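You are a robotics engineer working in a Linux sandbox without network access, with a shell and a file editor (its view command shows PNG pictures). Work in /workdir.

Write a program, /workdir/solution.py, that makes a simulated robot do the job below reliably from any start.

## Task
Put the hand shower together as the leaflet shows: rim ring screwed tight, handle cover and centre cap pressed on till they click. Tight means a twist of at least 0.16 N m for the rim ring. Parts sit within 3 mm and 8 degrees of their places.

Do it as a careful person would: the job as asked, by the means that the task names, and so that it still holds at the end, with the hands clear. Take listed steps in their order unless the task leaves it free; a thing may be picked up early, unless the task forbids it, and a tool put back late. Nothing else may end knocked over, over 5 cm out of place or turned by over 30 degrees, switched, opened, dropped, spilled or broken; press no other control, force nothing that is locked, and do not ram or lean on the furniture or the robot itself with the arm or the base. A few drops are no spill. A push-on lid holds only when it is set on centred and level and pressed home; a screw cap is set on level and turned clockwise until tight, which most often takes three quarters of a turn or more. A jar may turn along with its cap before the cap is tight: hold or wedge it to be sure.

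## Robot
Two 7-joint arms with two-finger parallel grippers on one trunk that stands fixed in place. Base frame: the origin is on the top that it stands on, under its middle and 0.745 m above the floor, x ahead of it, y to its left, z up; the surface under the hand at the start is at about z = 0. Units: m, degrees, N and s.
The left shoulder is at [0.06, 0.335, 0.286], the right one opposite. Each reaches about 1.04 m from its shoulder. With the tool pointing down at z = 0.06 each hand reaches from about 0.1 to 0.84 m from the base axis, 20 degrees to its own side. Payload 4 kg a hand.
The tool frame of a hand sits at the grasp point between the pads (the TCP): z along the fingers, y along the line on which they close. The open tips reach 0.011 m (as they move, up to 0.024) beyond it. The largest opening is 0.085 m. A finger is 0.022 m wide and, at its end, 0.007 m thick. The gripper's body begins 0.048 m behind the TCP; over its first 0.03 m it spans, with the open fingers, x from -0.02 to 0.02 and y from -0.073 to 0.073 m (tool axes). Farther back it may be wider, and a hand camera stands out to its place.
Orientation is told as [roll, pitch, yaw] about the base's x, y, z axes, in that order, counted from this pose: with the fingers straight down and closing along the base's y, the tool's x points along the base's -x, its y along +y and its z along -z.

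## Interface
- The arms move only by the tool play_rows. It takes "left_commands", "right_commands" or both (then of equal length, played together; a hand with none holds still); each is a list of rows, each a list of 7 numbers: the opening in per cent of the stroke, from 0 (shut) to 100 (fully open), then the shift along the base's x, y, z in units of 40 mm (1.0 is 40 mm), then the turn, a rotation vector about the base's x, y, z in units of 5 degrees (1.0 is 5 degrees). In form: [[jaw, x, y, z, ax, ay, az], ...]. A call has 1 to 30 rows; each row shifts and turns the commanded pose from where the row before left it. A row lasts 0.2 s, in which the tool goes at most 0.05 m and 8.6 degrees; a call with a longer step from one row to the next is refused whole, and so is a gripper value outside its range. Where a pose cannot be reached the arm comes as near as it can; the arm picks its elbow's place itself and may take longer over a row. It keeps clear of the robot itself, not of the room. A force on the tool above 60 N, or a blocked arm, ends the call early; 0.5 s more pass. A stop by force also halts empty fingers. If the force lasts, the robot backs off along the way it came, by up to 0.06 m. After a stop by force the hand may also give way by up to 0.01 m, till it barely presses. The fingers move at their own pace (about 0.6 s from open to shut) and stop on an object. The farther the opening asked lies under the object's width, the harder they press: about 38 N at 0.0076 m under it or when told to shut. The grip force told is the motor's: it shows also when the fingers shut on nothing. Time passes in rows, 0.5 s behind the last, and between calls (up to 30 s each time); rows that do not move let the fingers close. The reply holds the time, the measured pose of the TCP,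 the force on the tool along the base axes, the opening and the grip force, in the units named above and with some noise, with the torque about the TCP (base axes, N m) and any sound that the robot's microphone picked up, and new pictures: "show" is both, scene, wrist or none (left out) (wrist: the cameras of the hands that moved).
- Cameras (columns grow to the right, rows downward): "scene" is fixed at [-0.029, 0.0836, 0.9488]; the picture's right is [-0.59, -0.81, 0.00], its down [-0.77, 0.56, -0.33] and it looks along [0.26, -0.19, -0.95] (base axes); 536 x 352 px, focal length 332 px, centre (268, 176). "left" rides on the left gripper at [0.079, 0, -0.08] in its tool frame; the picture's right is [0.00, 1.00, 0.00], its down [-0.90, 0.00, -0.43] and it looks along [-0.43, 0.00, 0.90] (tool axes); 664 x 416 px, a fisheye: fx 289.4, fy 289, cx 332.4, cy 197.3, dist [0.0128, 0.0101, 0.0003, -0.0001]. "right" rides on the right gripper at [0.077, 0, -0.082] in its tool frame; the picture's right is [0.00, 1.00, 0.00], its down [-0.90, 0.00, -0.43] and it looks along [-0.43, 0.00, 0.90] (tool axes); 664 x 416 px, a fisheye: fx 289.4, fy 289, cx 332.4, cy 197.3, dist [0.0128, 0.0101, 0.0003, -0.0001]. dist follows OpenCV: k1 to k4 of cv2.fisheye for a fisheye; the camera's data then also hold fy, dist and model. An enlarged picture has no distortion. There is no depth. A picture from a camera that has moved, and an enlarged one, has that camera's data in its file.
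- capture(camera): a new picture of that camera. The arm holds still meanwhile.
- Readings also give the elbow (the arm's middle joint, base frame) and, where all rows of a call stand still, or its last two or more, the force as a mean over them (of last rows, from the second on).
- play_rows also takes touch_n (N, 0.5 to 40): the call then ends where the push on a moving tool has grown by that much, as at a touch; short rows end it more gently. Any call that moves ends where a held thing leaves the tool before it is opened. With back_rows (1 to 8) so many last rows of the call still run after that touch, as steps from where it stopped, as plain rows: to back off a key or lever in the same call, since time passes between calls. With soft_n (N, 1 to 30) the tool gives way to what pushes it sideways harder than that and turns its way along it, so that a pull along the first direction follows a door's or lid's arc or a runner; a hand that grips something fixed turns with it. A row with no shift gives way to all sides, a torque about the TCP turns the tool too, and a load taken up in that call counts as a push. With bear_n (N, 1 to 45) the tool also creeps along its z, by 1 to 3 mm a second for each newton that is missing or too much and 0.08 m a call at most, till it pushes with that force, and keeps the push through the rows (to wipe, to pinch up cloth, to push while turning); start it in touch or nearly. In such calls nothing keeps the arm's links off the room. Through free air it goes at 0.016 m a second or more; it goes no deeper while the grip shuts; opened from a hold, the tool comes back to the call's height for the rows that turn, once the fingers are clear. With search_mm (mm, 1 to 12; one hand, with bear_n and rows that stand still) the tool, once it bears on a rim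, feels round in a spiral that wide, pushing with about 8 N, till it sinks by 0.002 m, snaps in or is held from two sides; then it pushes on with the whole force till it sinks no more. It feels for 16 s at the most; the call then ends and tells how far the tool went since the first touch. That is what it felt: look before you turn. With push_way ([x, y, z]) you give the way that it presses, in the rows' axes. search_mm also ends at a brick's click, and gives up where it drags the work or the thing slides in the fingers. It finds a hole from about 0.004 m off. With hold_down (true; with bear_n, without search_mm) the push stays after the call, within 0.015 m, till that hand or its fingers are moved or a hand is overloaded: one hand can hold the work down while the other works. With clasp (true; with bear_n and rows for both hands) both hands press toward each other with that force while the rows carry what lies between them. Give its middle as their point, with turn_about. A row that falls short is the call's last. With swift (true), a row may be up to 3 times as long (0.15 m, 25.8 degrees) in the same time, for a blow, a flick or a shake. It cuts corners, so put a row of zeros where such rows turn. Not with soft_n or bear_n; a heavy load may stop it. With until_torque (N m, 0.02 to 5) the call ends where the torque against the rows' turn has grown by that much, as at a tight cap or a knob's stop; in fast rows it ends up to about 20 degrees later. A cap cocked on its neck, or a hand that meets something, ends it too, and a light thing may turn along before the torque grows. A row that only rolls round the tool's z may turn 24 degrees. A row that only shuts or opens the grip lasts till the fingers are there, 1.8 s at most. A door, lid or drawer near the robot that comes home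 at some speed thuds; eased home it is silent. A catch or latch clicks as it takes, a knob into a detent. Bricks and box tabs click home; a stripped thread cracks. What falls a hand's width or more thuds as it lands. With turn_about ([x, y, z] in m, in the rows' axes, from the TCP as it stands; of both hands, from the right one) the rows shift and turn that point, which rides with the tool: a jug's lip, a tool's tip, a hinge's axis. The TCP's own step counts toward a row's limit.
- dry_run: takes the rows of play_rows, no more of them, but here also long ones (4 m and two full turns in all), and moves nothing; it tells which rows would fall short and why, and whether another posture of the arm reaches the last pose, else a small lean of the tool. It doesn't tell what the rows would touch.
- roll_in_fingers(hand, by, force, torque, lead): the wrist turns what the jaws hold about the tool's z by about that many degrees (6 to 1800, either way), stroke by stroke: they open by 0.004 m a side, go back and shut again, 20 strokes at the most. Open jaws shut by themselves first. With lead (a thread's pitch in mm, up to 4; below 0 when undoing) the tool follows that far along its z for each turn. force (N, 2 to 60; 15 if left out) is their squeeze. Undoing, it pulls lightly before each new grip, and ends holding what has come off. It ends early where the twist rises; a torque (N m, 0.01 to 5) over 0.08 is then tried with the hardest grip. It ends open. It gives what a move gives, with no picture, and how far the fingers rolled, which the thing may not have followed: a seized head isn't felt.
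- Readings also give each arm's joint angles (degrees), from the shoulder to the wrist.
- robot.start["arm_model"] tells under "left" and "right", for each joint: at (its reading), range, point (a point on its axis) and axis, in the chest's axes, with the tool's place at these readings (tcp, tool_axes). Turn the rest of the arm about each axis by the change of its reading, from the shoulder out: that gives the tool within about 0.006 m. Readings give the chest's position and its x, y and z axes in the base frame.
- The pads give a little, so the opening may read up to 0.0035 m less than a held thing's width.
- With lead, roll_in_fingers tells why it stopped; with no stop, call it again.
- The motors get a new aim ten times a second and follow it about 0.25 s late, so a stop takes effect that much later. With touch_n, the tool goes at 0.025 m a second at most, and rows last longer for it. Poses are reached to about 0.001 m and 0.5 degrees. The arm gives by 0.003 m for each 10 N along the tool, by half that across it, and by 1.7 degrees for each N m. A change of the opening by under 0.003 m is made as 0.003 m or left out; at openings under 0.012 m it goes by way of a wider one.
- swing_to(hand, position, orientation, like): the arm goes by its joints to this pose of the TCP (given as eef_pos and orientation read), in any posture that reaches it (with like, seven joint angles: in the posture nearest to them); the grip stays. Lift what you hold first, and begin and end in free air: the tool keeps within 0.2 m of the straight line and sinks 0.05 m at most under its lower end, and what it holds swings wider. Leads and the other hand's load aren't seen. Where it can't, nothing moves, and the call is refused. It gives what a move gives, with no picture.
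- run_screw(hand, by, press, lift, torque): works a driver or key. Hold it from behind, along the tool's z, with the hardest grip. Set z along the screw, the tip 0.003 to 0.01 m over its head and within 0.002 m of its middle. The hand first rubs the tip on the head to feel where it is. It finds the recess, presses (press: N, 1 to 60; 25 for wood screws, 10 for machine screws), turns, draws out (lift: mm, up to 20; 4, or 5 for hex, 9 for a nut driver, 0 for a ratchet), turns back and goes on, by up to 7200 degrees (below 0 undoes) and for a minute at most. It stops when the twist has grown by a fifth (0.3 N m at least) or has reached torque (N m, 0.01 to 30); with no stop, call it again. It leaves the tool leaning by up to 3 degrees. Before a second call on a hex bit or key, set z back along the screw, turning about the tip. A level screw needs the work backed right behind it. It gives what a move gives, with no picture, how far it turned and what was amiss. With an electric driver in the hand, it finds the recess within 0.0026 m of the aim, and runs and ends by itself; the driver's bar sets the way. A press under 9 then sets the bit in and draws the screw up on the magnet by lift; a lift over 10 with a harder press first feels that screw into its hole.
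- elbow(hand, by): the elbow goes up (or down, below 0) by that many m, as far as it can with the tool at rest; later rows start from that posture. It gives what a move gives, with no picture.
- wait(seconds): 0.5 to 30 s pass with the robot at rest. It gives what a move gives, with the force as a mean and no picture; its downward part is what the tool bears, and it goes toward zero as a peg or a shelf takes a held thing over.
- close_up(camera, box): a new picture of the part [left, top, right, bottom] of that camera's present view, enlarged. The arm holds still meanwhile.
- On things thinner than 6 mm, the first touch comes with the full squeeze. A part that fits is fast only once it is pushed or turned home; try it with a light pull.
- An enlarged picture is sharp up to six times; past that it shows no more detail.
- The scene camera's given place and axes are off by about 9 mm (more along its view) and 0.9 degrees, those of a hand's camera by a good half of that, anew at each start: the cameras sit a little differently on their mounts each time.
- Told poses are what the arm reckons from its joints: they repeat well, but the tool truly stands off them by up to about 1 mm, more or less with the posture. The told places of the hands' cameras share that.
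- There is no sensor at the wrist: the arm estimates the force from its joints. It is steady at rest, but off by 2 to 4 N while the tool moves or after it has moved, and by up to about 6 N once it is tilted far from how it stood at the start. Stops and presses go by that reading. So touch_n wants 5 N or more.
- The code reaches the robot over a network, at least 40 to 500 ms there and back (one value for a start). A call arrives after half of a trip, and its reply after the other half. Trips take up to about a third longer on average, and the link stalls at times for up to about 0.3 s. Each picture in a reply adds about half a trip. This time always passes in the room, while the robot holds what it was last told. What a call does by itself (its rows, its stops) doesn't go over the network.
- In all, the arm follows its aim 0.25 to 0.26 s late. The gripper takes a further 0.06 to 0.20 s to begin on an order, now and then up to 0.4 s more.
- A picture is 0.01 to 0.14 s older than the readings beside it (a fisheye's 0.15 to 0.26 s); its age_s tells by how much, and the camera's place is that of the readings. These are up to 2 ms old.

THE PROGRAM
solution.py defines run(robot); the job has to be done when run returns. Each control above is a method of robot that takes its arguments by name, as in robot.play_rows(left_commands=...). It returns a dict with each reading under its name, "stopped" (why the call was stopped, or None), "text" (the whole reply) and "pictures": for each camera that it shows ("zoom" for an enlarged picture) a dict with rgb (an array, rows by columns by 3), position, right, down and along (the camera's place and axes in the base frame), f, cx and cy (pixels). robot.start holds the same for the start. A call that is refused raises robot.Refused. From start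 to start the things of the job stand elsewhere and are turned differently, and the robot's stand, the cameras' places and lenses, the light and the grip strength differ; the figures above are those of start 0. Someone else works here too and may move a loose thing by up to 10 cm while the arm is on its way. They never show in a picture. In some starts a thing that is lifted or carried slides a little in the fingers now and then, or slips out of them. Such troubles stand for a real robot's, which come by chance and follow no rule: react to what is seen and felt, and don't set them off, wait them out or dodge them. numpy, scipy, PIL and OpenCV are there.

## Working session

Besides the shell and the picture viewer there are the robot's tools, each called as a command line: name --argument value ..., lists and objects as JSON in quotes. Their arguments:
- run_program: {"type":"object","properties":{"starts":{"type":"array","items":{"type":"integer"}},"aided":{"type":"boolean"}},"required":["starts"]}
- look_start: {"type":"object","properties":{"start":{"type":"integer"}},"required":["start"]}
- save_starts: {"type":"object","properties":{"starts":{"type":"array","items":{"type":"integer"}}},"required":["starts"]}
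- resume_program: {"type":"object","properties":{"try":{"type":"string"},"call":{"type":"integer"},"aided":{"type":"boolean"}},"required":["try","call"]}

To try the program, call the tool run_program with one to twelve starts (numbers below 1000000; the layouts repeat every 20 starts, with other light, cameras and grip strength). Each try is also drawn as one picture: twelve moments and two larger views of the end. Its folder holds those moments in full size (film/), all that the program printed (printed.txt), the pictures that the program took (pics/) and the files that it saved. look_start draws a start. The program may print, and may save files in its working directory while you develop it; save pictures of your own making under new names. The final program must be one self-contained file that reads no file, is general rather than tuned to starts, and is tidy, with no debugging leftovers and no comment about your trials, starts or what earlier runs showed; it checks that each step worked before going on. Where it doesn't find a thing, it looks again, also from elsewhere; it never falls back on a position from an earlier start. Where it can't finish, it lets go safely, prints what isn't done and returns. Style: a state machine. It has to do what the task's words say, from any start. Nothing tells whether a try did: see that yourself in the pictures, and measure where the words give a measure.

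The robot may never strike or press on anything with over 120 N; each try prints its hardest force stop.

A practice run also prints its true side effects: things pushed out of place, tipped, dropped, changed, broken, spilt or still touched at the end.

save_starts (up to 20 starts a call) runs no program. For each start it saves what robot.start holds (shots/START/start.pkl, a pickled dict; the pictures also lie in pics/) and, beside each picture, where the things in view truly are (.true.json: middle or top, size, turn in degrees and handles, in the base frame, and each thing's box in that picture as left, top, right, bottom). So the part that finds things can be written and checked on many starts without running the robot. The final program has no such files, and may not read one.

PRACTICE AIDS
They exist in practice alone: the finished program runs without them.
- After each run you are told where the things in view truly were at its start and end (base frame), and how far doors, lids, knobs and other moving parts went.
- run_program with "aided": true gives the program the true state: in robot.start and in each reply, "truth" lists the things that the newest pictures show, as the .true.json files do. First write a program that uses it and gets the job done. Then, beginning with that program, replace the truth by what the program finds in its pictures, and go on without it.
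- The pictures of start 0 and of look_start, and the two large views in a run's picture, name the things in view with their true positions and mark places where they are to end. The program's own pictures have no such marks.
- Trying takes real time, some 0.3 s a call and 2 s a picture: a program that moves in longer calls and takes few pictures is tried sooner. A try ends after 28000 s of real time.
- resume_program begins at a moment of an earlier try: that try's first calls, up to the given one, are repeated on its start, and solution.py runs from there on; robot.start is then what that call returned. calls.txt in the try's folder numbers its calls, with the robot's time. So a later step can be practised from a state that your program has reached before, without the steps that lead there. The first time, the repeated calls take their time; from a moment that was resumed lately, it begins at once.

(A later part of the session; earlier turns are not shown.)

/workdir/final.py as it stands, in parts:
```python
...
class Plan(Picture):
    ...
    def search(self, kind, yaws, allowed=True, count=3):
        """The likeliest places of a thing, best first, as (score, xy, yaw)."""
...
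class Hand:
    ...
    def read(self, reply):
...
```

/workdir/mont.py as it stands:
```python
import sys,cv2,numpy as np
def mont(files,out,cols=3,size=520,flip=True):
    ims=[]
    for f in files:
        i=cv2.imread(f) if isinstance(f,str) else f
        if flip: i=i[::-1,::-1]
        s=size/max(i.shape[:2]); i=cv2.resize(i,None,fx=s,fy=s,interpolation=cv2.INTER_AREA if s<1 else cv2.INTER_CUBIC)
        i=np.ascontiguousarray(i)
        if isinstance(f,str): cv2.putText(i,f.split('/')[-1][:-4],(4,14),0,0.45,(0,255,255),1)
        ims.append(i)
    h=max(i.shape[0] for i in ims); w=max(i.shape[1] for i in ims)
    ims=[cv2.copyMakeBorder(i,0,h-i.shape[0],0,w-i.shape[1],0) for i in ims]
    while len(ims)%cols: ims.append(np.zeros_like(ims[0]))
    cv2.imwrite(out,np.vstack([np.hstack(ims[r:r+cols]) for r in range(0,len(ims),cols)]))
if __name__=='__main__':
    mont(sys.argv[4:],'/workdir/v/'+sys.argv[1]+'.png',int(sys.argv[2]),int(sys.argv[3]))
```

run_program --starts '[136,137,138,139,140,141,142,143,144,145,146,147]'

```text
start 136: the program ran to its end; ended at 739 s after 403 calls; force stops 0; side effects: none; picture: runs/045_start136/film.png
truly, at the start (base frame, m): bead cartridge middle [0.325, -0.275, 0.021], turned -90.0 degrees; swirl wheel middle [0.334, 0.219, 0.016], turned -116.0 degrees; spreader plate middle [0.152, -0.153, 0.016], turned -41.0 degrees; nozzle plate middle [0.143, 0.081, 0.018], turned 133.0 degrees; rim seal middle [0.215, 0.165, 0.022], turned -90.0 degrees; handle cover middle [0.198, -0.333, 0.019], turned -68.0 degrees; rim ring middle [0.336, -0.146, 0.019], turned 47.0 degrees; centre cap middle [0.348, -0.056, 0.018], turned 61.0 degrees; hand shower leaflet middle [0.505, -0.075, 0.133],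 turned -91.0 degrees; blue pyjama top middle [0.464, -0.46, 0.039], its own corners (two of the hem, then the upper outer ends) [[0.32, -0.581, 0.002], [0.608, -0.58, 0.002], [0.534, -0.481, 0.047], [0.396, -0.476, 0.047]], the middle of its top edge [0.465, -0.56, 0.047], 43% lying open; folded pyjama top middle [0.464, -0.472, 0.01], turned -91.0 degrees; hand shower board middle [0.26, -0.06, 0.015], turned -90.0 degrees; shower body middle [0.24, -0.092, 0.033], turned -90.0 degrees
truly, at the end (base frame, m): nozzle plate middle [0.241, -0.025, 0.04], turned 144.0 degrees; rim seal middle [0.241, -0.025, 0.034], turned 83.0 degrees; handle cover middle [0.241, -0.121, 0.03], turned -90.0 degrees; rim ring middle [0.241, -0.025, 0.043], turned 124.0 degrees; centre cap middle [0.241, -0.025, 0.053], turned 125.0 degrees; blue pyjama top middle [0.464, -0.46, 0.039], its own corners (two of the hem, then the upper outer ends) [[0.32, -0.581, 0.002], [0.608, -0.58, 0.002], [0.534, -0.481, 0.047], [0.396, -0.476, 0.047]], the middle of its top edge [0.465, -0.56, 0.047], 43% lying open; folded pyjama top middle [0.464, -0.472, 0.01], turned -91.0 degrees
rim seal: it is not in its place
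rim seal: it is not where it was seen
rim seal: it slipped out of the fingers
rim seal: it slipped out of the fingers
The hand shower is assembled.

start 137: the program ran to its end; ended at 888 s after 387 calls; force stops 0; side effects: none; picture: runs/045_start137/film.png
truly, at the start (base frame, m): bead cartridge middle [0.544, -0.347, 0.02], turned 160.0 degrees; swirl wheel middle [0.128, 0.045, 0.012], turned -103.0 degrees; spreader plate middle [0.361, -0.052, 0.016], turned 158.0 degrees; nozzle plate middle [0.315, 0.003, 0.018], turned -45.0 degrees; rim seal middle [0.177, -0.014, 0.022], turned -45.0 degrees; handle cover middle [0.303, -0.226, 0.019], turned 87.0 degrees; rim ring middle [0.406, -0.351, 0.019], turned -85.0 degrees; centre cap middle [0.472, -0.195, 0.018], turned -165.0 degrees; hand shower leaflet middle [0.524, 0.044, 0.133], turned -45.0 degrees; hand shower board middle [0.368, -0.141, 0.015], turned -45.0 degrees; shower body middle [0.376, -0.178, 0.033], turned -45.0 degrees
truly, at the end (base frame, m): bead cartridge middle [0.396, -0.198, 0.025], turned 135.0 degrees; swirl wheel middle [0.329, -0.13, 0.022], turned 90.0 degrees; spreader plate middle [0.329, -0.131, 0.03], turned 84.0 degrees; nozzle plate middle [0.329, -0.131, 0.04], turned -82.0 degrees; rim seal middle [0.328, -0.13, 0.034], turned -130.0 degrees; handle cover middle [0.397, -0.198, 0.03], turned 135.0 degrees; rim ring middle [0.329, -0.13, 0.043], turned 86.0 degrees; centre cap middle [0.329, -0.13, 0.053], turned -72.0 degrees
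swirl wheel: it slipped out of the fingers
swirl wheel: it slipped out of the fingers
swirl wheel: it slipped out of the fingers
The hand shower is assembled.

start 138: the program ran to its end; ended at 595 s after 322 calls; force stops 0; side effects: none; picture: runs/045_start138/film.png
truly, at the start (base frame, m): bead cartridge middle [0.444, -0.099, 0.021], turned -15.0 degrees; swirl wheel middle [0.24, 0.112, 0.016], turned 160.0 degrees; spreader plate middle [0.177, -0.108, 0.016], turned -132.0 degrees; nozzle plate middle [0.342, -0.015, 0.018], turned -108.0 degrees; rim seal middle [0.177, -0.014, 0.022], turned -45.0 degrees; handle cover middle [0.558, -0.339, 0.019], turned 152.0 degrees; rim ring middle [0.376, -0.286, 0.019], turned 53.0 degrees; centre cap middle [0.496, -0.18, 0.018], turned -106.0 degrees; hand shower leaflet middle [0.544, 0.035, 0.133], turned -45.0 degrees; shower body middle [0.376, -0.178, 0.033], turned -45.0 degrees; hand shower board middle [0.368, -0.141, 0.015], turned -45.0 degrees
truly, at the end (base frame, m): bead cartridge middle [0.397, -0.197, 0.024], turned -45.0 degrees; swirl wheel middle [0.329, -0.13, 0.022], turned 53.0 degrees; spreader plate middle [0.329, -0.13, 0.03], turned -171.0 degrees; nozzle plate middle [0.329, -0.13, 0.04], turned -147.0 degrees; rim seal middle [0.329, -0.13, 0.034], turned -129.0 degrees; handle cover middle [0.397, -0.198, 0.03], turned 135.0 degrees; rim ring middle [0.329, -0.13, 0.043], turned 98.0 degrees; centre cap middle [0.329, -0.13, 0.053], turned 7.0 degrees
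nozzle plate: it slipped out of the fingers
The hand shower is assembled.

start 139: the program ran to its end; ended at 545 s after 302 calls; force stops 0; side effects: none; picture: runs/045_start139/film.png
truly, at the start (base frame, m): bead cartridge middle [0.503, -0.36, 0.021], turned 86.0 degrees; swirl wheel middle [0.216, 0.103, 0.016], turned -24.0 degrees; spreader plate middle [0.287, -0.192, 0.016], turned -138.0 degrees; nozzle plate middle [0.335, -0.001, 0.018], turned -157.0 degrees; rim seal middle [0.177, -0.014, 0.022], turned -45.0 degrees; handle cover middle [0.475, -0.279, 0.019], turned 72.0 degrees; rim ring middle [0.433, -0.076, 0.019], turned 33.0 degrees; centre cap middle [0.585, -0.325, 0.018], turned 64.0 degrees; hand shower leaflet middle [0.537, 0.041, 0.133], turned -44.0 degrees; shower body middle [0.376, -0.178, 0.033], turned -45.0 degrees; hand shower board middle [0.368, -0.141, 0.015], turned -45.0 degrees
truly, at the end (base frame, m): bead cartridge middle [0.396, -0.197, 0.025], turned -45.0 degrees; swirl wheel middle [0.329, -0.13, 0.022], turned -126.0 degrees; spreader plate middle [0.328, -0.13, 0.03], turned -116.0 degrees; nozzle plate middle [0.329, -0.13, 0.04], turned 63.0 degrees; rim seal middle [0.329, -0.13, 0.034], turned -127.0 degrees; handle cover middle [0.397, -0.198, 0.03], turned -45.0 degrees; rim ring middle [0.329, -0.13, 0.043], turned 176.0 degrees; centre cap middle [0.329, -0.13, 0.053], turned 162.0 degrees
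The hand shower is assembled.

start 140: the program ran to its end; ended at 688 s after 391 calls; force stops 0; side effects: none; picture: runs/045_start140/film.png
truly, at the start (base frame, m): bead cartridge middle [0.158, -0.166, 0.02], turned 94.0 degrees; swirl wheel middle [0.133, 0.158, 0.015], turned -165.0 degrees; spreader plate middle [0.313, -0.067, 0.016], turned -22.0 degrees; nozzle plate middle [0.146, 0.093, 0.018], turned 9.0 degrees; rim seal middle [0.215, 0.165, 0.022], turned -90.0 degrees; handle cover middle [0.26, -0.25, 0.019], turned 142.0 degrees; rim ring middle [0.151, 0.008, 0.019], turned -88.0 degrees; centre cap middle [0.174, -0.232, 0.018], turned 179.0 degrees; hand shower leaflet middle [0.506, -0.041, 0.133], turned -90.0 degrees; blue pyjama top middle [0.464, -0.46, 0.039], its own corners (two of the hem, then the upper outer ends) [[0.32, -0.581, 0.002], [0.608, -0.58, 0.002], [0.534, -0.481, 0.047], [0.396, -0.476, 0.047]], the middle of its top edge [0.465, -0.56, 0.047], 43% lying open; folded pyjama top middle [0.464, -0.472, 0.01], turned -91.0 degrees; hand shower board middle [0.26, -0.06, 0.015], turned -90.0 degrees; shower body middle [0.24, -0.092, 0.033], turned -90.0 degrees
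truly, at the end (base frame, m): bead cartridge middle [0.241, -0.121, 0.024], turned 91.0 degrees; swirl wheel middle [0.24, -0.024, 0.022], turned 59.0 degrees; spreader plate middle [0.241, -0.024, 0.03], turned 93.0 degrees; nozzle plate middle [0.24, -0.025, 0.04], turned -57.0 degrees; rim seal middle [0.24, -0.025, 0.034], turned -125.0 degrees; handle cover middle [0.24, -0.12, 0.03], turned 91.0 degrees; rim ring middle [0.241, -0.024, 0.043], turned -132.0 degrees; centre cap middle [0.241, -0.024, 0.053], turned -89.0 degrees; blue pyjama top middle [0.464, -0.46, 0.039], its own corners (two of the hem, then the upper outer ends) [[0.32, -0.581, 0.002], [0.608, -0.58, 0.002], [0.534, -0.481, 0.047], [0.396, -0.476, 0.047]], the middle of its top edge [0.465, -0.56, 0.047], 43% lying open; folded pyjama top middle [0.464, -0.472, 0.01], turned -91.0 degrees
handle cover: the fingers did not close on it
handle cover: it is not where it was seen
rim seal: it slipped out of the fingers
The hand shower is assembled.

start 141: the program ran to its end; ended at 604 s after 305 calls; force stops 0; side effects: none; picture: runs/045_start141/film.png
truly, at the start (base frame, m): bead cartridge middle [0.524, -0.223, 0.02], turned -129.0 degrees; swirl wheel middle [0.21, 0.067, 0.016], turned 165.0 degrees; spreader plate middle [0.289, -0.238, 0.016], turned 139.0 degrees; nozzle plate middle [0.323, 0.013, 0.018], turned -60.0 degrees; rim seal middle [0.177, -0.014, 0.022], turned -45.0 degrees; handle cover middle [0.552, -0.299, 0.019], turned -141.0 degrees; rim ring middle [0.374, -0.303, 0.019], turned 79.0 degrees; centre cap middle [0.491, -0.166, 0.018], turned 2.0 degrees; hand shower leaflet middle [0.53, 0.044, 0.133], turned -47.0 degrees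; shower body middle [0.376, -0.178, 0.033], turned -45.0 degrees; hand shower board middle [0.368, -0.142, 0.015], turned -45.0 degrees
truly, at the end (base frame, m): bead cartridge middle [0.396, -0.198, 0.025], turned 135.0 degrees; swirl wheel middle [0.329, -0.131, 0.022], turned 67.0 degrees; spreader plate middle [0.329, -0.131, 0.03], turned -172.0 degrees; nozzle plate middle [0.329, -0.131, 0.04], turned 164.0 degrees; rim seal middle [0.329, -0.13, 0.034], turned -127.0 degrees; handle cover middle [0.397, -0.198, 0.03], turned 135.0 degrees; rim ring middle [0.329, -0.131, 0.043], turned 134.0 degrees; centre cap middle [0.329, -0.131, 0.053], turned 124.0 degrees
The hand shower is assembled.

start 142: the program ran to its end; ended at 707 s after 318 calls; force stops 0; side effects: none; picture: runs/045_start142/film.png
truly, at the start (base frame, m): bead cartridge middle [0.326, -0.339, 0.02], turned 37.0 degrees; swirl wheel middle [0.187, 0.099, 0.013], turned 145.0 degrees; spreader plate middle [0.163, -0.175, 0.016], turned 135.0 degrees; nozzle plate middle [0.251, -0.052, 0.018], turned 100.0 degrees; rim seal middle [0.141, -0.05, 0.022], turned -45.0 degrees; handle cover middle [0.426, -0.355, 0.019], turned 41.0 degrees; rim ring middle [0.344, -0.081, 0.019], turned 121.0 degrees; centre cap middle [0.476, -0.217, 0.018], turned 155.0 degrees; hand shower leaflet middle [0.522, -0.013, 0.133], turned -46.0 degrees; shower body middle [0.341, -0.214, 0.033], turned -45.0 degrees; hand shower board middle [0.332, -0.177, 0.015], turned -45.0 degrees
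truly, at the end (base frame, m): bead cartridge middle [0.362, -0.235, 0.025], turned -45.0 degrees; swirl wheel middle [0.294, -0.167, 0.022], turned -30.0 degrees; spreader plate middle [0.294, -0.167, 0.03], turned -155.0 degrees; nozzle plate middle [0.294, -0.167, 0.04], turned 93.0 degrees; rim seal middle [0.293, -0.167, 0.034], turned -48.0 degrees; handle cover middle [0.362, -0.235, 0.03], turned -45.0 degrees; rim ring middle [0.294, -0.167, 0.043], turned 58.0 degrees; centre cap middle [0.294, -0.167, 0.053], turned 75.0 degrees
The hand shower is assembled.

start 143: the program ran to its end; ended at 733 s after 363 calls; force stops 0; side effects: none; picture: runs/045_start143/film.png
truly, at the start (base frame, m): bead cartridge middle [0.456, -0.432, 0.021], turned 20.0 degrees; swirl wheel middle [0.237, 0.114, 0.011], turned -48.0 degrees; spreader plate middle [0.286, -0.03, 0.016], turned -96.0 degrees; nozzle plate middle [0.206, -0.214, 0.018], turned 78.0 degrees; rim seal middle [0.141, -0.05, 0.022], turned -45.0 degrees; handle cover middle [0.352, -0.117, 0.019], turned 103.0 degrees; rim ring middle [0.48, -0.23, 0.019], turned -66.0 degrees; centre cap middle [0.52, -0.286, 0.018], turned -15.0 degrees; hand shower leaflet middle [0.52, -0.006, 0.133], turned -46.0 degrees; shower body middle [0.341, -0.214, 0.033], turned -45.0 degrees; hand shower board middle [0.332, -0.177, 0.015], turned -45.0 degrees
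truly, at the end (base frame, m): spreader plate middle [0.293, -0.167, 0.03], turned -112.0 degrees; nozzle plate middle [0.293, -0.167, 0.04], turned 135.0 degrees; rim seal middle [0.293, -0.167, 0.034], turned -49.0 degrees; handle cover middle [0.361, -0.234, 0.03], turned 135.0 degrees; rim ring middle [0.293, -0.167, 0.043], turned -144.0 degrees; centre cap middle [0.293, -0.167, 0.053], turned 97.0 degrees
bead cartridge: it is not where it was seen
swirl wheel: it slipped out of the fingers
nozzle plate: it slipped out of the fingers
The hand shower is assembled.

start 144: the program ran to its end; ended at 648 s after 326 calls; force stops 0; side effects: none; picture: runs/045_start144/film.png
truly, at the start (base frame, m): bead cartridge middle [0.433, -0.344, 0.021], turned -52.0 degrees; swirl wheel middle [0.253, 0.153, 0.014], turned -97.0 degrees; spreader plate middle [0.27, -0.091, 0.016], turned 27.0 degrees; nozzle plate middle [0.299, 0.009, 0.018], turned -67.0 degrees; rim seal middle [0.177, -0.014, 0.022], turned -45.0 degrees; handle cover middle [0.57, -0.272, 0.019], turned 126.0 degrees; rim ring middle [0.33, -0.254, 0.019], turned 75.0 degrees; centre cap middle [0.395, -0.107, 0.018], turned 7.0 degrees; hand shower leaflet middle [0.55, 0.041, 0.133], turned -45.0 degrees; shower body middle [0.376, -0.178, 0.033], turned -45.0 degrees; hand shower board middle [0.368, -0.141, 0.015], turned -45.0 degrees
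truly, at the end (base frame, m): bead cartridge middle [0.397, -0.197, 0.025], turned -45.0 degrees; swirl wheel middle [0.329, -0.131, 0.022], turned -171.0 degrees; spreader plate middle [0.329, -0.131, 0.03], turned 8.0 degrees; nozzle plate middle [0.329, -0.131, 0.04], turned -157.0 degrees; rim seal middle [0.329, -0.131, 0.034], turned -128.0 degrees; handle cover middle [0.397, -0.198, 0.03], turned 135.0 degrees; rim ring middle [0.329, -0.131, 0.043], turned 120.0 degrees; centre cap middle [0.329, -0.131, 0.053], turned 74.0 degrees
The hand shower is assembled.

start 145: the program ran to its end; ended at 660 s after 333 calls; force stops 0; side effects: none; picture: runs/045_start145/film.png
truly, at the start (base frame, m): bead cartridge middle [0.494, -0.391, 0.02], turned 137.0 degrees; swirl wheel middle [0.17, 0.074, 0.015], turned -132.0 degrees; spreader plate middle [0.244, -0.104, 0.016], turned 91.0 degrees; nozzle plate middle [0.363, -0.045, 0.018], turned -64.0 degrees; rim seal middle [0.177, -0.014, 0.022], turned -45.0 degrees; handle cover middle [0.528, -0.302, 0.019], turned -106.0 degrees; rim ring middle [0.385, -0.335, 0.019], turned 128.0 degrees; centre cap middle [0.503, -0.171, 0.018], turned -150.0 degrees; hand shower leaflet middle [0.53, 0.048, 0.133], turned -47.0 degrees; shower body middle [0.376, -0.178, 0.033], turned -45.0 degrees; hand shower board middle [0.368, -0.141, 0.015], turned -45.0 degrees
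truly, at the end (base frame, m): bead cartridge middle [0.397, -0.197, 0.024], turned 135.0 degrees; swirl wheel middle [0.329, -0.131, 0.022], turned 113.0 degrees; spreader plate middle [0.329, -0.13, 0.03], turned 52.0 degrees; nozzle plate middle [0.329, -0.13, 0.04], turned 173.0 degrees; rim seal middle [0.329, -0.131, 0.034], turned -127.0 degrees; handle cover middle [0.397, -0.198, 0.03], turned 135.0 degrees; rim ring middle [0.329, -0.13, 0.043], turned -178.0 degrees; centre cap middle [0.329, -0.13, 0.053], turned -27.0 degrees
The hand shower is assembled.

start 146: the program ran to its end; ended at 654 s after 312 calls; force stops 0; side effects: none; picture: runs/045_start146/film.png
truly, at the start (base frame, m): bead cartridge middle [0.45, -0.197, 0.021], turned 120.0 degrees; swirl wheel middle [0.229, 0.1, 0.016], turned 36.0 degrees; spreader plate middle [0.346, -0.087, 0.016], turned -121.0 degrees; nozzle plate middle [0.198, -0.161, 0.018], turned -64.0 degrees; rim seal middle [0.141, -0.05, 0.022], turned -45.0 degrees; handle cover middle [0.508, -0.299, 0.019], turned -104.0 degrees; rim ring middle [0.374, -0.374, 0.019], turned 72.0 degrees; centre cap middle [0.268, -0.254, 0.018], turned 56.0 degrees; hand shower leaflet middle [0.516, -0.004, 0.133], turned -46.0 degrees; shower body middle [0.341, -0.214, 0.033], turned -45.0 degrees; hand shower board middle [0.332, -0.177, 0.015], turned -45.0 degrees
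truly, at the end (base frame, m): bead cartridge middle [0.363, -0.234, 0.025], turned 136.0 degrees; swirl wheel middle [0.294, -0.166, 0.022], turned -143.0 degrees; spreader plate middle [0.293, -0.166, 0.03], turned -128.0 degrees; nozzle plate middle [0.294, -0.166, 0.04], turned -12.0 degrees; rim seal middle [0.294, -0.165, 0.034], turned -45.0 degrees; handle cover middle [0.362, -0.234, 0.03], turned 135.0 degrees; rim ring middle [0.294, -0.166, 0.043], turned -180.0 degrees; centre cap middle [0.294, -0.166, 0.053], turned 136.0 degrees
The hand shower is assembled.

start 147: the program ran to its end; ended at 952 s after 470 calls; force stops 0; side effects: none; picture: runs/045_start147/film.png
truly, at the start (base frame, m): bead cartridge middle [0.471, -0.153, 0.021], turned 137.0 degrees; swirl wheel middle [0.24, 0.102, 0.016], turned 148.0 degrees; spreader plate middle [0.192, -0.118, 0.016], turned 153.0 degrees; nozzle plate middle [0.32, -0.244, 0.018], turned -48.0 degrees; rim seal middle [0.177, -0.014, 0.022], turned -45.0 degrees; handle cover middle [0.436, -0.349, 0.019], turned 88.0 degrees; rim ring middle [0.34, -0.011, 0.019], turned -68.0 degrees; centre cap middle [0.258, -0.186, 0.018], turned 163.0 degrees; hand shower leaflet middle [0.547, 0.022, 0.133], turned -45.0 degrees; shower body middle [0.376, -0.178, 0.033], turned -45.0 degrees; hand shower board middle [0.368, -0.141, 0.015], turned -45.0 degrees
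truly, at the end (base frame, m): swirl wheel middle [0.328, -0.13, 0.022], turned 54.0 degrees; spreader plate middle [0.328, -0.131, 0.03], turned 104.0 degrees; nozzle plate middle [0.328, -0.131, 0.04], turned 14.0 degrees; rim seal middle [0.328, -0.131, 0.034], turned -145.0 degrees; handle cover middle [0.396, -0.198, 0.03], turned 135.0 degrees; rim ring middle [0.34, -0.011, 0.019], turned -68.0 degrees; centre cap middle [0.258, -0.186, 0.018], turned 163.0 degrees
rim seal: it slipped out of the fingers
rim seal: it does not sit right
rim seal: the fingers met something on their way down
rim seal: the fingers met something on their way down
rim seal: the fingers met something on their way down
rim seal: the fingers met something on their way down
rim seal: the fingers met something on their way down
rim seal: the fingers met something on their way down
rim seal: the fingers met something on their way down
rim seal: the fingers met something on their way down
rim seal: it is not where it was seen
rim seal: the fingers met something on their way down
rim seal: the fingers met something on their way down
rim seal: the fingers met something on their way down
rim seal: the fingers met something on their way down
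Not done: rim seal, rim ring, centre cap
```

```bash
cd /workdir; grep -n "" runs/045_start147/calls.txt | sed -n '215,330p' | cut -d: -f2- | cut -c1-150 | awk '{printf "%s\n",$0}' | head -130
```

```text
215 399.2 s close_up
216 401.1 s play_rows
217 403.0 s play_rows
218 405.0 s play_rows
219 406.3 s play_rows
220 407.5 s play_rows
221 408.7 s play_rows
222 409.9 s play_rows
223 412.8 s play_rows
224 414.6 s play_rows
225 416.3 s play_rows
226 417.7 s play_rows
227 419.1 s play_rows
228 420.2 s play_rows
229 421.7 s play_rows
230 425.1 s play_rows
231 426.9 s play_rows
232 428.5 s play_rows
233 430.3 s play_rows
234 432.0 s play_rows
235 432.4 s close_up
236 434.4 s play_rows
237 436.6 s play_rows
238 437.8 s play_rows
239 439.1 s play_rows
240 440.3 s play_rows
241 443.5 s play_rows
242 445.3 s play_rows
243 446.9 s play_rows
244 448.4 s play_rows
245 451.6 s play_rows
246 451.9 s close_up
247 452.5 s close_up
248 454.2 s play_rows
249 455.8 s play_rows
250 457.0 s play_rows
251 459.0 s play_rows
252 460.8 s play_rows
253 462.1 s play_rows
254 464.1 s play_rows
255 464.4 s close_up
256 467.4 s play_rows
257 467.7 s close_up
258 480.0 s play_rows
259 481.4 s play_rows
260 482.7 s play_rows
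261 484.1 s play_rows
262 485.3 s play_rows
263 486.5 s play_rows
264 490.0 s play_rows
265 491.7 s play_rows
266 493.5 s play_rows
267 494.7 s play_rows
268 496.6 s play_rows
269 496.9 s close_up
270 499.9 s play_rows
271 500.3 s close_up
272 511.3 s play_rows
273 512.8 s play_rows
274 514.0 s play_rows
275 517.4 s play_rows
276 519.1 s play_rows
277 521.2 s play_rows
278 522.4 s play_rows
279 524.4 s play_rows
280 524.7 s close_up
281 527.8 s play_rows
282 528.2 s close_up
283 539.1 s play_rows
284 540.6 s play_rows
285 541.8 s play_rows
286 543.0 s play_rows
287 544.3 s play_rows
288 545.5 s play_rows
289 549.0 s play_rows
290 550.5 s play_rows
291 552.6 s play_rows
292 553.9 s play_rows
293 555.9 s play_rows
294 556.2 s close_up
295 559.3 s play_rows
296 559.6 s close_up
297 568.4 s wait
298 569.5 s play_rows
299 572.8 s play_rows
300 573.1 s close_up
301 574.9 s play_rows
302 575.2 s close_up
303 585.0 s play_rows
304 586.9 s play_rows
305 588.2 s play_rows
306 589.4 s play_rows
307 590.6 s play_rows
308 591.8 s play_rows
309 593.6 s play_rows
310 594.9 s wait
311 596.6 s play_rows
312 598.0 s play_rows
313 600.1 s play_rows
314 600.4 s close_up
315 603.5 s play_rows
316 603.8 s close_up
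317 614.3 s play_rows
318 616.2 s play_rows
319 617.5 s play_rows
320 618.8 s play_rows
321 620.0 s play_rows
322 621.2 s play_rows
323 622.9 s play_rows
324 624.2 s wait
325 625.9 s play_rows
326 627.1 s play_rows
327 629.2 s play_rows
328 629.5 s close_up
329 631.3 s play_rows
330 631.6 s close_up
```

View /workdir/runs/045_start147/film.png

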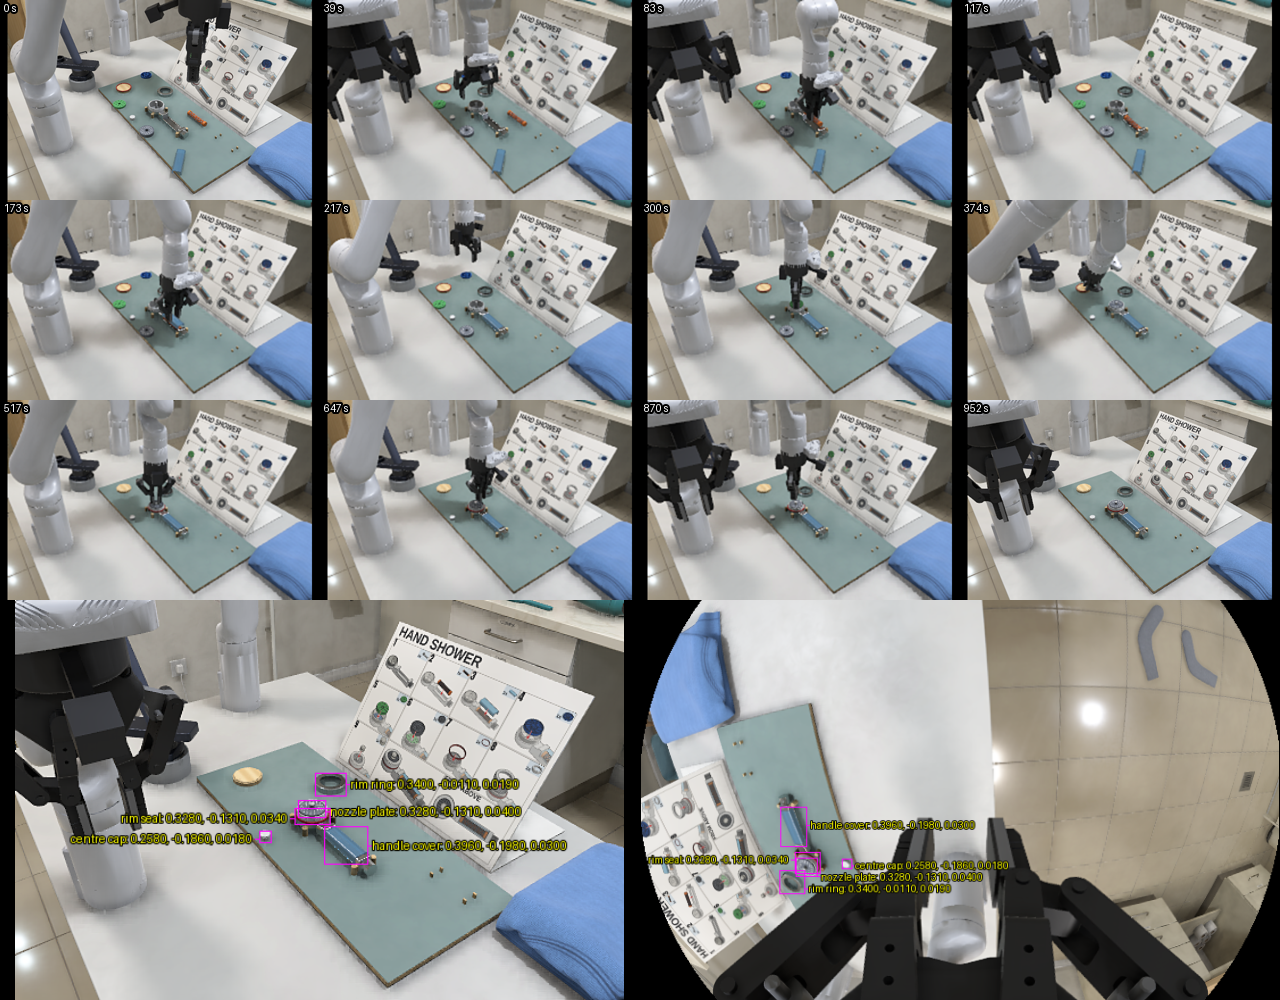

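```bash
cd /workdir; ls runs/045_start147/pics/*.png | xargs -n1 basename | tr '\n' ' '; python3 - <<'EOF'
import re,glob
run='045_start147'
calls=open(f'runs/{run}/calls.txt').read().split('\n'); pics=sorted(glob.glob(f'runs/{run}/pics/*.png'))[3:]
nums=[int(c.split()[0]) for c in calls if re.search('capture|close_up',c)]
print([(n,p[-12:-4]) for n,p in zip(nums,pics) if n>200][:24])
EOF
```

```text
000_left.png 000_right.png 000_scene.png 009_left.png 012_zoom.png 014_zoom.png 017_zoom.png 019_zoom.png 022_left.png 025_zoom.png 040_zoom.png 041_zoom.png 069_zoom.png 071_zoom.png 074_zoom.png 076_zoom.png 079_zoom.png 093_zoom.png 094_zoom.png 129_zoom.png 142_zoom.png 143_zoom.png 162_zoom.png 176_zoom.png 177_zoom.png 196_zoom.png 209_zoom.png 210_zoom.png 230_zoom.png 248_right.png 250_zoom.png 271_zoom.png 283_zoom.png 284_zoom.png 293_zoom.png 295_zoom.png 308_zoom.png 310_zoom.png 320_zoom.png 322_zoom.png 335_zoom.png 337_zoom.png 341_zoom.png 344_zoom.png 356_zoom.png 358_zoom.png 371_zoom.png 373_zoom.png 386_zoom.png 388_zoom.png 401_zoom.png 403_zoom.png 414_zoom.png 416_zoom.png 426_zoom.png 428_zoom.png 442_zoom.png 444_zoom.png 456_zoom.png 458_zoom.png 463_left.png 465_zoom.png 467_zoom.png 479_zoom.png 481_zoom.png 494_zoom.png 496_zoom.png 509_zoom.png 511_zoom.png [(213, '48_right'), (215, '250_zoom'), (235, '271_zoom'), (246, '283_zoom'), (247, '284_zoom'), (255, '293_zoom'), (257, '295_zoom'), (269, '308_zoom'), (271, '310_zoom'), (280, '320_zoom'), (282, '322_zoom'), (294, '335_zoom'), (296, '337_zoom'), (300, '341_zoom'), (302, '344_zoom'), (314, '356_zoom'), (316, '358_zoom'), (328, '371_zoom'), (330, '373_zoom'), (342, '386_zoom'), (344, '388_zoom'), (356, '401_zoom'), (358, '403_zoom'), (369, '414_zoom')]
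```

```bash
cd /workdir; P=runs/045_start147/pics; python3 mont.py c 4 330 $P/271_zoom.png $P/283_zoom.png $P/284_zoom.png $P/293_zoom.png $P/295_zoom.png $P/308_zoom.png $P/310_zoom.png $P/320_zoom.png $P/335_zoom.png $P/341_zoom.png $P/344_zoom.png $P/356_zoom.png $P/371_zoom.png $P/401_zoom.png $P/456_zoom.png $P/509_zoom.png
```

```text
(no output)
```

View /workdir/v/c.png

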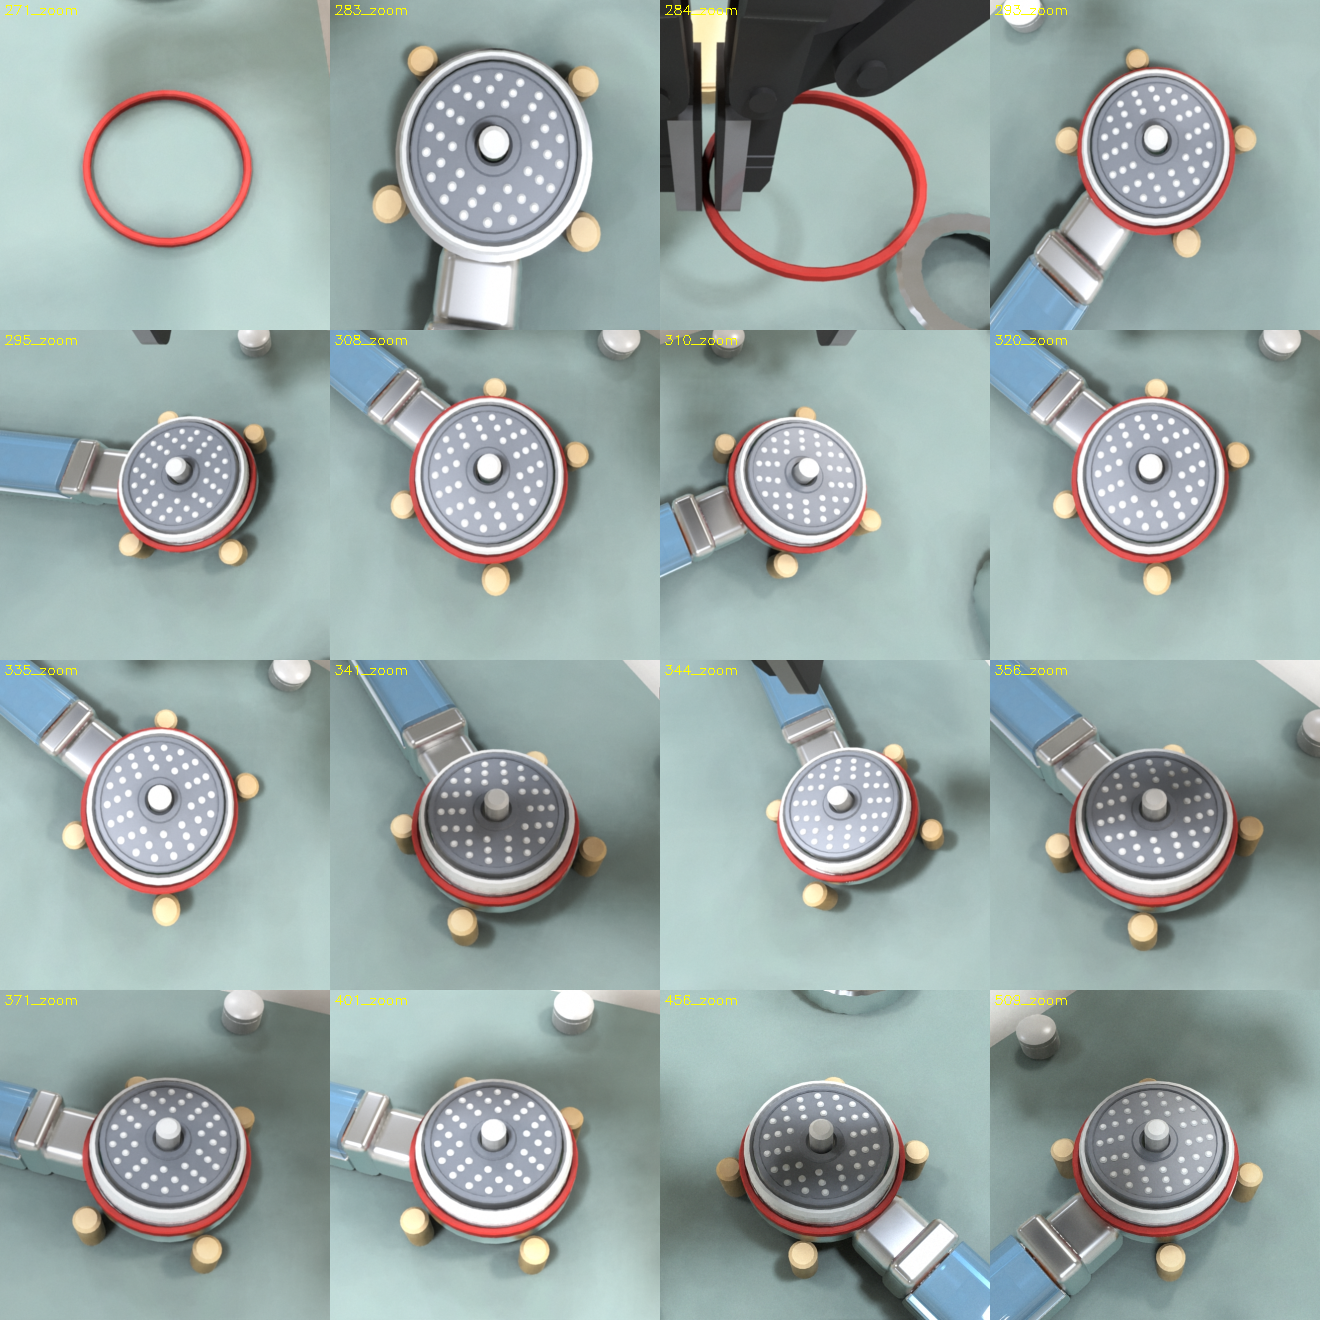

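```bash
cd /workdir; grep -h "fit check_seal" runs/0{3[4-9],4}*/log.txt | awk '{print $NF, $(NF-2)}' | tr '\n' ' '; echo; grep -H "^\[[0-9]* [0-9]*s\] check_seal" runs/0{3,4}*/log.txt | sed -E 's/runs.//; s/.log.txt//; s/\| [lr] .*TRUE/TRUE/' | cut -c1-150; ls runs/0*/o*check_seal*.pkl | wc -l
```

```text
sup=0.61 tilt=0.0 sup=0.60 tilt=0.0 sup=0.51 tilt=1.3 sup=0.60 tilt=0.0 sup=0.61 tilt=0.0 sup=0.63 tilt=0.0 sup=0.61 tilt=0.0 sup=0.61 tilt=0.0 sup=0.60 tilt=0.0 sup=0.60 tilt=0.0 sup=0.60 tilt=0.0 sup=0.60 tilt=0.0 sup=0.60 tilt=0.0 sup=0.50 tilt=4.8 sup=0.61 tilt=0.0 sup=0.61 tilt=0.0 sup=0.61 tilt=0.0 sup=0.60 tilt=0.0 sup=0.66 tilt=0.0 sup=0.61 tilt=0.0 sup=0.61 tilt=0.0 sup=0.28 tilt=41.3 sup=0.48 tilt=2.3 sup=0.47 tilt=2.2 sup=0.61 tilt=0.0 sup=0.62 tilt=0.0 sup=0.60 tilt=0.0 sup=0.62 tilt=0.0 
030_start21:[256 464s] check_seal rim seal -> APPROACH TRUE [329.0, -130.0, 34.0] tilt 0 yaw -110.0
030_start24:[271 416s] check_seal rim seal -> APPROACH TRUE [329.0, -130.0, 34.0] tilt 0 yaw -103.0
032_start21:[257 483s] check_seal rim seal -> !! it does not sit right TRUE [307.0, -123.0, 35.0] tilt 47 yaw -38.0
032_start21:[323 611s] check_seal rim seal -> !! it is not in its place TRUE [309.0, -120.0, 35.0] tilt 47 yaw 6.0
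032_start21:[328 620s] check_seal rim seal -> !! it is not in its place TRUE [309.0, -120.0, 35.0] tilt 47 yaw 6.0
032_start21:[335 630s] check_seal rim seal -> !! it does not sit right TRUE [309.0, -120.0, 35.0] tilt 47 yaw 6.0
032_start24:[248 389s] check_seal rim seal -> APPROACH TRUE [328.0, -131.0, 34.0] tilt 0 yaw -32.0
033_start40:[506 911s] check_seal rim seal -> APPROACH TRUE [239.0, -23.0, 34.0] tilt 0 yaw -179.0
033_start42:[427 709s] check_seal rim seal -> APPROACH TRUE [293.0, -166.0, 34.0] tilt 0 yaw -82.0
033_start46:[456 843s] check_seal rim seal -> APPROACH TRUE [293.0, -165.0, 34.0] tilt 0 yaw -90.0
033_start49:[412 660s] check_seal rim seal -> APPROACH TRUE [329.0, -131.0, 34.0] tilt 0 yaw -135.0
033_start50:[337 656s] check_seal rim seal -> APPROACH TRUE [330.0, -128.0, 34.0] tilt 0 yaw -82.0
033_start52:[473 814s] check_seal rim seal -> APPROACH TRUE [240.0, -124.0, 34.0] tilt 0 yaw 172.0
033_start56:[683 1143s] check_seal rim seal -> APPROACH TRUE [241.0, -24.0, 34.0] tilt 0 yaw -93.0
036_start45:[257 452s] check_seal rim seal -> APPROACH TRUE [329.0, -131.0, 34.0] tilt 0 yaw -128.0
036_start60:[479 755s] check_seal rim seal -> APPROACH TRUE [241.0, -26.0, 34.0] tilt 0 yaw -139.0
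036_start63:[319 543s] check_seal rim seal -> APPROACH TRUE [293.0, -167.0, 34.0] tilt 0 yaw -52.0
036_start65:[260 560s] check_seal rim seal -> APPROACH TRUE [329.0, -131.0, 34.0] tilt 0 yaw -128.0
036_start66:[251 424s] check_seal rim seal -> APPROACH TRUE [294.0, -166.0, 34.0] tilt 0 yaw -97.0
036_start69:[249 444s] check_seal rim seal -> APPROACH TRUE [331.0, -132.0, 34.0] tilt 0 yaw -113.0
036_start70:[226 401s] check_seal rim seal -> APPROACH TRUE [329.0, -132.0, 34.0] tilt 0 yaw -120.0
036_start71:[227 382s] check_seal rim seal -> APPROACH TRUE [329.0, -131.0, 34.0] tilt 0 yaw -119.0
036_start72:[258 505s] check_seal rim seal -> APPROACH TRUE [240.0, -126.0, 34.0] tilt 0 yaw -144.0
036_start73:[235 451s] check_seal rim seal -> APPROACH TRUE [240.0, -26.0, 34.0] tilt 0 yaw -93.0
036_start74:[245 447s] check_seal rim seal -> APPROACH TRUE [328.0, -130.0, 34.0] tilt 0 yaw -134.0
036_start76:[228 443s] check_seal rim seal -> CHECK_SEAL TRUE [240.0, -26.0, 34.0] tilt 0 yaw -97.0
036_start76:[230 444s] check_seal rim seal -> APPROACH TRUE [240.0, -26.0, 34.0] tilt 0 yaw -97.0
042_start124:[257 447s] check_seal rim seal -> APPROACH TRUE [329.0, -130.0, 34.0] tilt 0 yaw -129.0
042_start125:[254 404s] check_seal rim seal -> APPROACH TRUE [329.0, -131.0, 34.0] tilt 0 yaw -128.0
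042_start126:[243 426s] check_seal rim seal -> APPROACH TRUE [293.0, -166.0, 34.0] tilt 0 yaw -51.0
042_start127:[236 437s] check_seal rim seal -> APPROACH TRUE [330.0, -130.0, 34.0] tilt 0 yaw -141.0
042_start128:[263 436s] check_seal rim seal -> APPROACH TRUE [329.0, -131.0, 34.0] tilt 0 yaw -78.0
042_start129:[266 513s] check_seal rim seal -> APPROACH TRUE [329.0, -132.0, 34.0] tilt 0 yaw -156.0
042_start130:[261 394s] check_seal rim seal -> APPROACH TRUE [328.0, -131.0, 34.0] tilt 0 yaw -85.0
042_start131:[324 579s] check_seal rim seal -> APPROACH TRUE [328.0, -130.0, 34.0] tilt 0 yaw -64.0
042_start132:[303 490s] check_seal rim seal -> APPROACH TRUE [240.0, -125.0, 34.0] tilt 0 yaw -128.0
042_start133:[223 371s] check_seal rim seal -> APPROACH TRUE [240.0, -25.0, 34.0] tilt 0 yaw -94.0
042_start134:[240 435s] check_seal rim seal -> APPROACH TRUE [329.0, -131.0, 34.0] tilt 0 yaw -136.0
9
```

```bash
cd /workdir; cat > t38.py <<'EOF'
import re,glob,collections,numpy as np,sys
S=collections.defaultdict(list)
for f in sorted(glob.glob('runs/036_*/log.txt')+glob.glob('runs/042_*/log.txt')+[g for a in sys.argv[1:] for g in glob.glob(f'runs/{a}_*/log.txt')]):
    groups=[]; cur=[]
    for l in open(f):
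        m=re.search(r'fit (\w+?)_([a-z]+) o\d+ c=(\[.*?\]) tilt=([\d.]+) yaw=\S+ sup=([\d.]+)',l)
        if m: cur.append(m); continue
        if cur:
            st,k=cur[0][1],cur[0][2]; sups=[float(m[5]) for m in cur]
            if st=='approach':
                if len(cur)<3 and 'PICK' in l: S[st,k].append(max(sups)); 
                if len(cur)==2 and k in('handlec','rimr','centrec') and 'PICK' in l: S['top-under',k].append(sups[0]-sups[1])
            elif st=='measure_held': S[st,k].append(sups[0]); S['held tilt',k].append(-float(cur[0][4]))
            elif st in('find_seat','calibrate'): S[st,k if st=='find_seat' else ''].append(sups[-1])
            cur=[]
        m=re.search(r'feel_top (\w+ \w+) -> (-?[\d.]+)',l)
        if m: S['feel',m[1]].append(float(m[2]))
for k in sorted(S):
    v=np.sort(S[k]); print(k,len(v),v[:5].round(2).tolist(),'med',np.median(v).round(2),'max',v[-3:].round(2).tolist())
EOF
python3 t38.py
```

```text
('approach', 'beadc') 26 [0.49, 0.58, 0.58, 0.59, 0.59] med 0.64 max [0.7, 0.72, 0.73]
('approach', 'centrec') 24 [0.97, 0.98, 0.98, 0.98, 1.0] med 1.0 max [1.0, 1.0, 1.0]
('approach', 'handlec') 29 [0.72, 0.73, 0.75, 0.76, 0.81] med 0.95 max [0.99, 1.0, 1.0]
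('approach', 'nozzlep') 24 [0.91, 0.91, 0.92, 0.94, 0.94] med 0.96 max [1.0, 1.0, 1.0]
('approach', 'rimr') 23 [0.82, 0.84, 0.84, 0.84, 0.85] med 0.89 max [0.91, 0.92, 0.92]
('approach', 'rims') 49 [0.83, 0.84, 0.84, 0.85, 0.85] med 0.87 max [0.92, 0.93, 0.96]
('approach', 'spreaderp') 26 [0.92, 0.93, 0.93, 0.94, 0.95] med 0.97 max [0.99, 0.99, 1.0]
('approach', 'swirlw') 33 [0.7, 0.72, 0.73, 0.74, 0.74] med 0.81 max [0.88, 0.89, 0.89]
('calibrate', '') 43 [0.76, 0.78, 0.78, 0.79, 0.82] med 0.88 max [0.9, 0.91, 0.91]
('feel', 'bead cartridge') 24 [-2.0, -1.5, -1.4, -1.3, -1.3] med -0.9 max [-0.2, 0.1, 0.7]
('feel', 'centre cap') 53 [-2.6, -2.6, -2.6, -2.5, -2.5] med -0.7 max [0.7, 0.9, 0.9]
('feel', 'handle cover') 56 [-1.7, -1.4, -1.1, -1.1, -1.1] med 0.2 max [1.5, 1.8, 2.4]
('feel', 'nozzle plate') 23 [-1.7, -1.0, -0.9, -0.8, -0.7] med -0.3 max [0.2, 0.3, 0.6]
('feel', 'rim ring') 23 [-1.5, -0.9, -0.9, -0.8, -0.8] med -0.2 max [0.4, 0.4, 0.5]
('feel', 'spreader plate') 23 [-1.7, -1.1, -0.9, -0.8, -0.8] med -0.3 max [0.3, 0.4, 0.6]
('feel', 'swirl wheel') 23 [-1.8, -1.1, -0.9, -0.9, -0.8] med -0.3 max [0.2, 0.3, 0.4]
('find_seat', 'beadc') 24 [0.8, 0.89, 0.92, 0.93, 0.93] med 0.95 max [0.99, 0.99, 1.0]
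('find_seat', 'centrec') 23 [0.79, 0.81, 0.82, 0.83, 0.84] med 0.86 max [0.9, 0.9, 0.92]
('find_seat', 'handlec') 26 [0.82, 0.83, 0.85, 0.86, 0.87] med 0.96 max [1.0, 1.0, 1.0]
('find_seat', 'nozzlep') 23 [0.64, 0.86, 0.88, 0.89, 0.89] med 0.92 max [0.96, 0.98, 0.99]
('find_seat', 'rimr') 23 [0.71, 0.75, 0.75, 0.76, 0.76] med 0.79 max [0.85, 0.87, 0.88]
('find_seat', 'rims') 24 [0.68, 0.77, 0.78, 0.8, 0.8] med 0.84 max [0.91, 0.93, 0.94]
('find_seat', 'spreaderp') 23 [0.74, 0.83, 0.86, 0.88, 0.89] med 0.92 max [0.97, 0.97, 0.98]
('find_seat', 'swirlw') 24 [0.83, 0.86, 0.87, 0.87, 0.88] med 0.91 max [0.96, 0.96, 0.96]
('held tilt', 'beadc') 24 [-1.6, -1.4, -1.2, -1.1, -1.1] med -0.9 max [-0.5, -0.3, -0.2]
('held tilt', 'centrec') 23 [-1.3, -0.8, -0.5, -0.5, -0.5] med -0.3 max [-0.1, -0.1, -0.1]
('held tilt', 'handlec') 26 [-2.4, -1.7, -1.7, -1.6, -1.5] med -0.75 max [-0.3, -0.3, -0.3]
('held tilt', 'nozzlep') 23 [-1.9, -1.6, -1.3, -1.2, -1.2] med -0.9 max [-0.2, -0.2, -0.0]
('held tilt', 'rimr') 23 [-0.7, -0.7, -0.6, -0.5, -0.5] med -0.3 max [-0.1, -0.1, -0.0]
('held tilt', 'rims') 24 [-2.4, -1.5, -1.2, -1.1, -1.1] med -0.8 max [-0.4, -0.3, -0.1]
('held tilt', 'spreaderp') 23 [-0.9, -0.8, -0.7, -0.7, -0.7] med -0.6 max [-0.3, -0.2, -0.1]
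('held tilt', 'swirlw') 24 [-2.0, -1.7, -1.7, -1.6, -1.6] med -1.15 max [-0.8, -0.5, -0.4]
('measure_held', 'beadc') 24 [0.57, 0.57, 0.58, 0.59, 0.59] med 0.62 max [0.66, 0.66, 0.68]
('measure_held', 'centrec') 23 [0.79, 0.81, 0.84, 0.84, 0.84] med 0.88 max [0.92, 0.92, 0.93]
('measure_held', 'handlec') 26 [0.82, 0.85, 0.88, 0.88, 0.88] med 0.91 max [0.95, 0.96, 0.98]
('measure_held', 'nozzlep') 23 [0.71, 0.72, 0.74, 0.74, 0.79] med 0.84 max [0.88, 0.89, 0.91]
('measure_held', 'rimr') 23 [0.83, 0.83, 0.85, 0.85, 0.85] med 0.88 max [0.91, 0.91, 0.91]
('measure_held', 'rims') 24 [0.6, 0.6, 0.61, 0.62, 0.62] med 0.64 max [0.67, 0.67, 0.68]
('measure_held', 'spreaderp') 23 [0.77, 0.77, 0.78, 0.81, 0.81] med 0.87 max [0.9, 0.91, 0.91]
('measure_held', 'swirlw') 24 [0.72, 0.76, 0.77, 0.78, 0.79] med 0.83 max [0.87, 0.87, 0.87]
('top-under', 'centrec') 13 [0.42, 0.43, 0.43, 0.44, 0.44] med 0.44 max [0.45, 0.46, 0.46]
('top-under', 'handlec') 14 [0.19, 0.26, 0.32, 0.33, 0.33] med 0.38 max [0.52, 0.52, 0.55]
('top-under', 'rimr') 12 [0.48, 0.49, 0.56, 0.57, 0.57] med 0.59 max [0.62, 0.62, 0.64]
```

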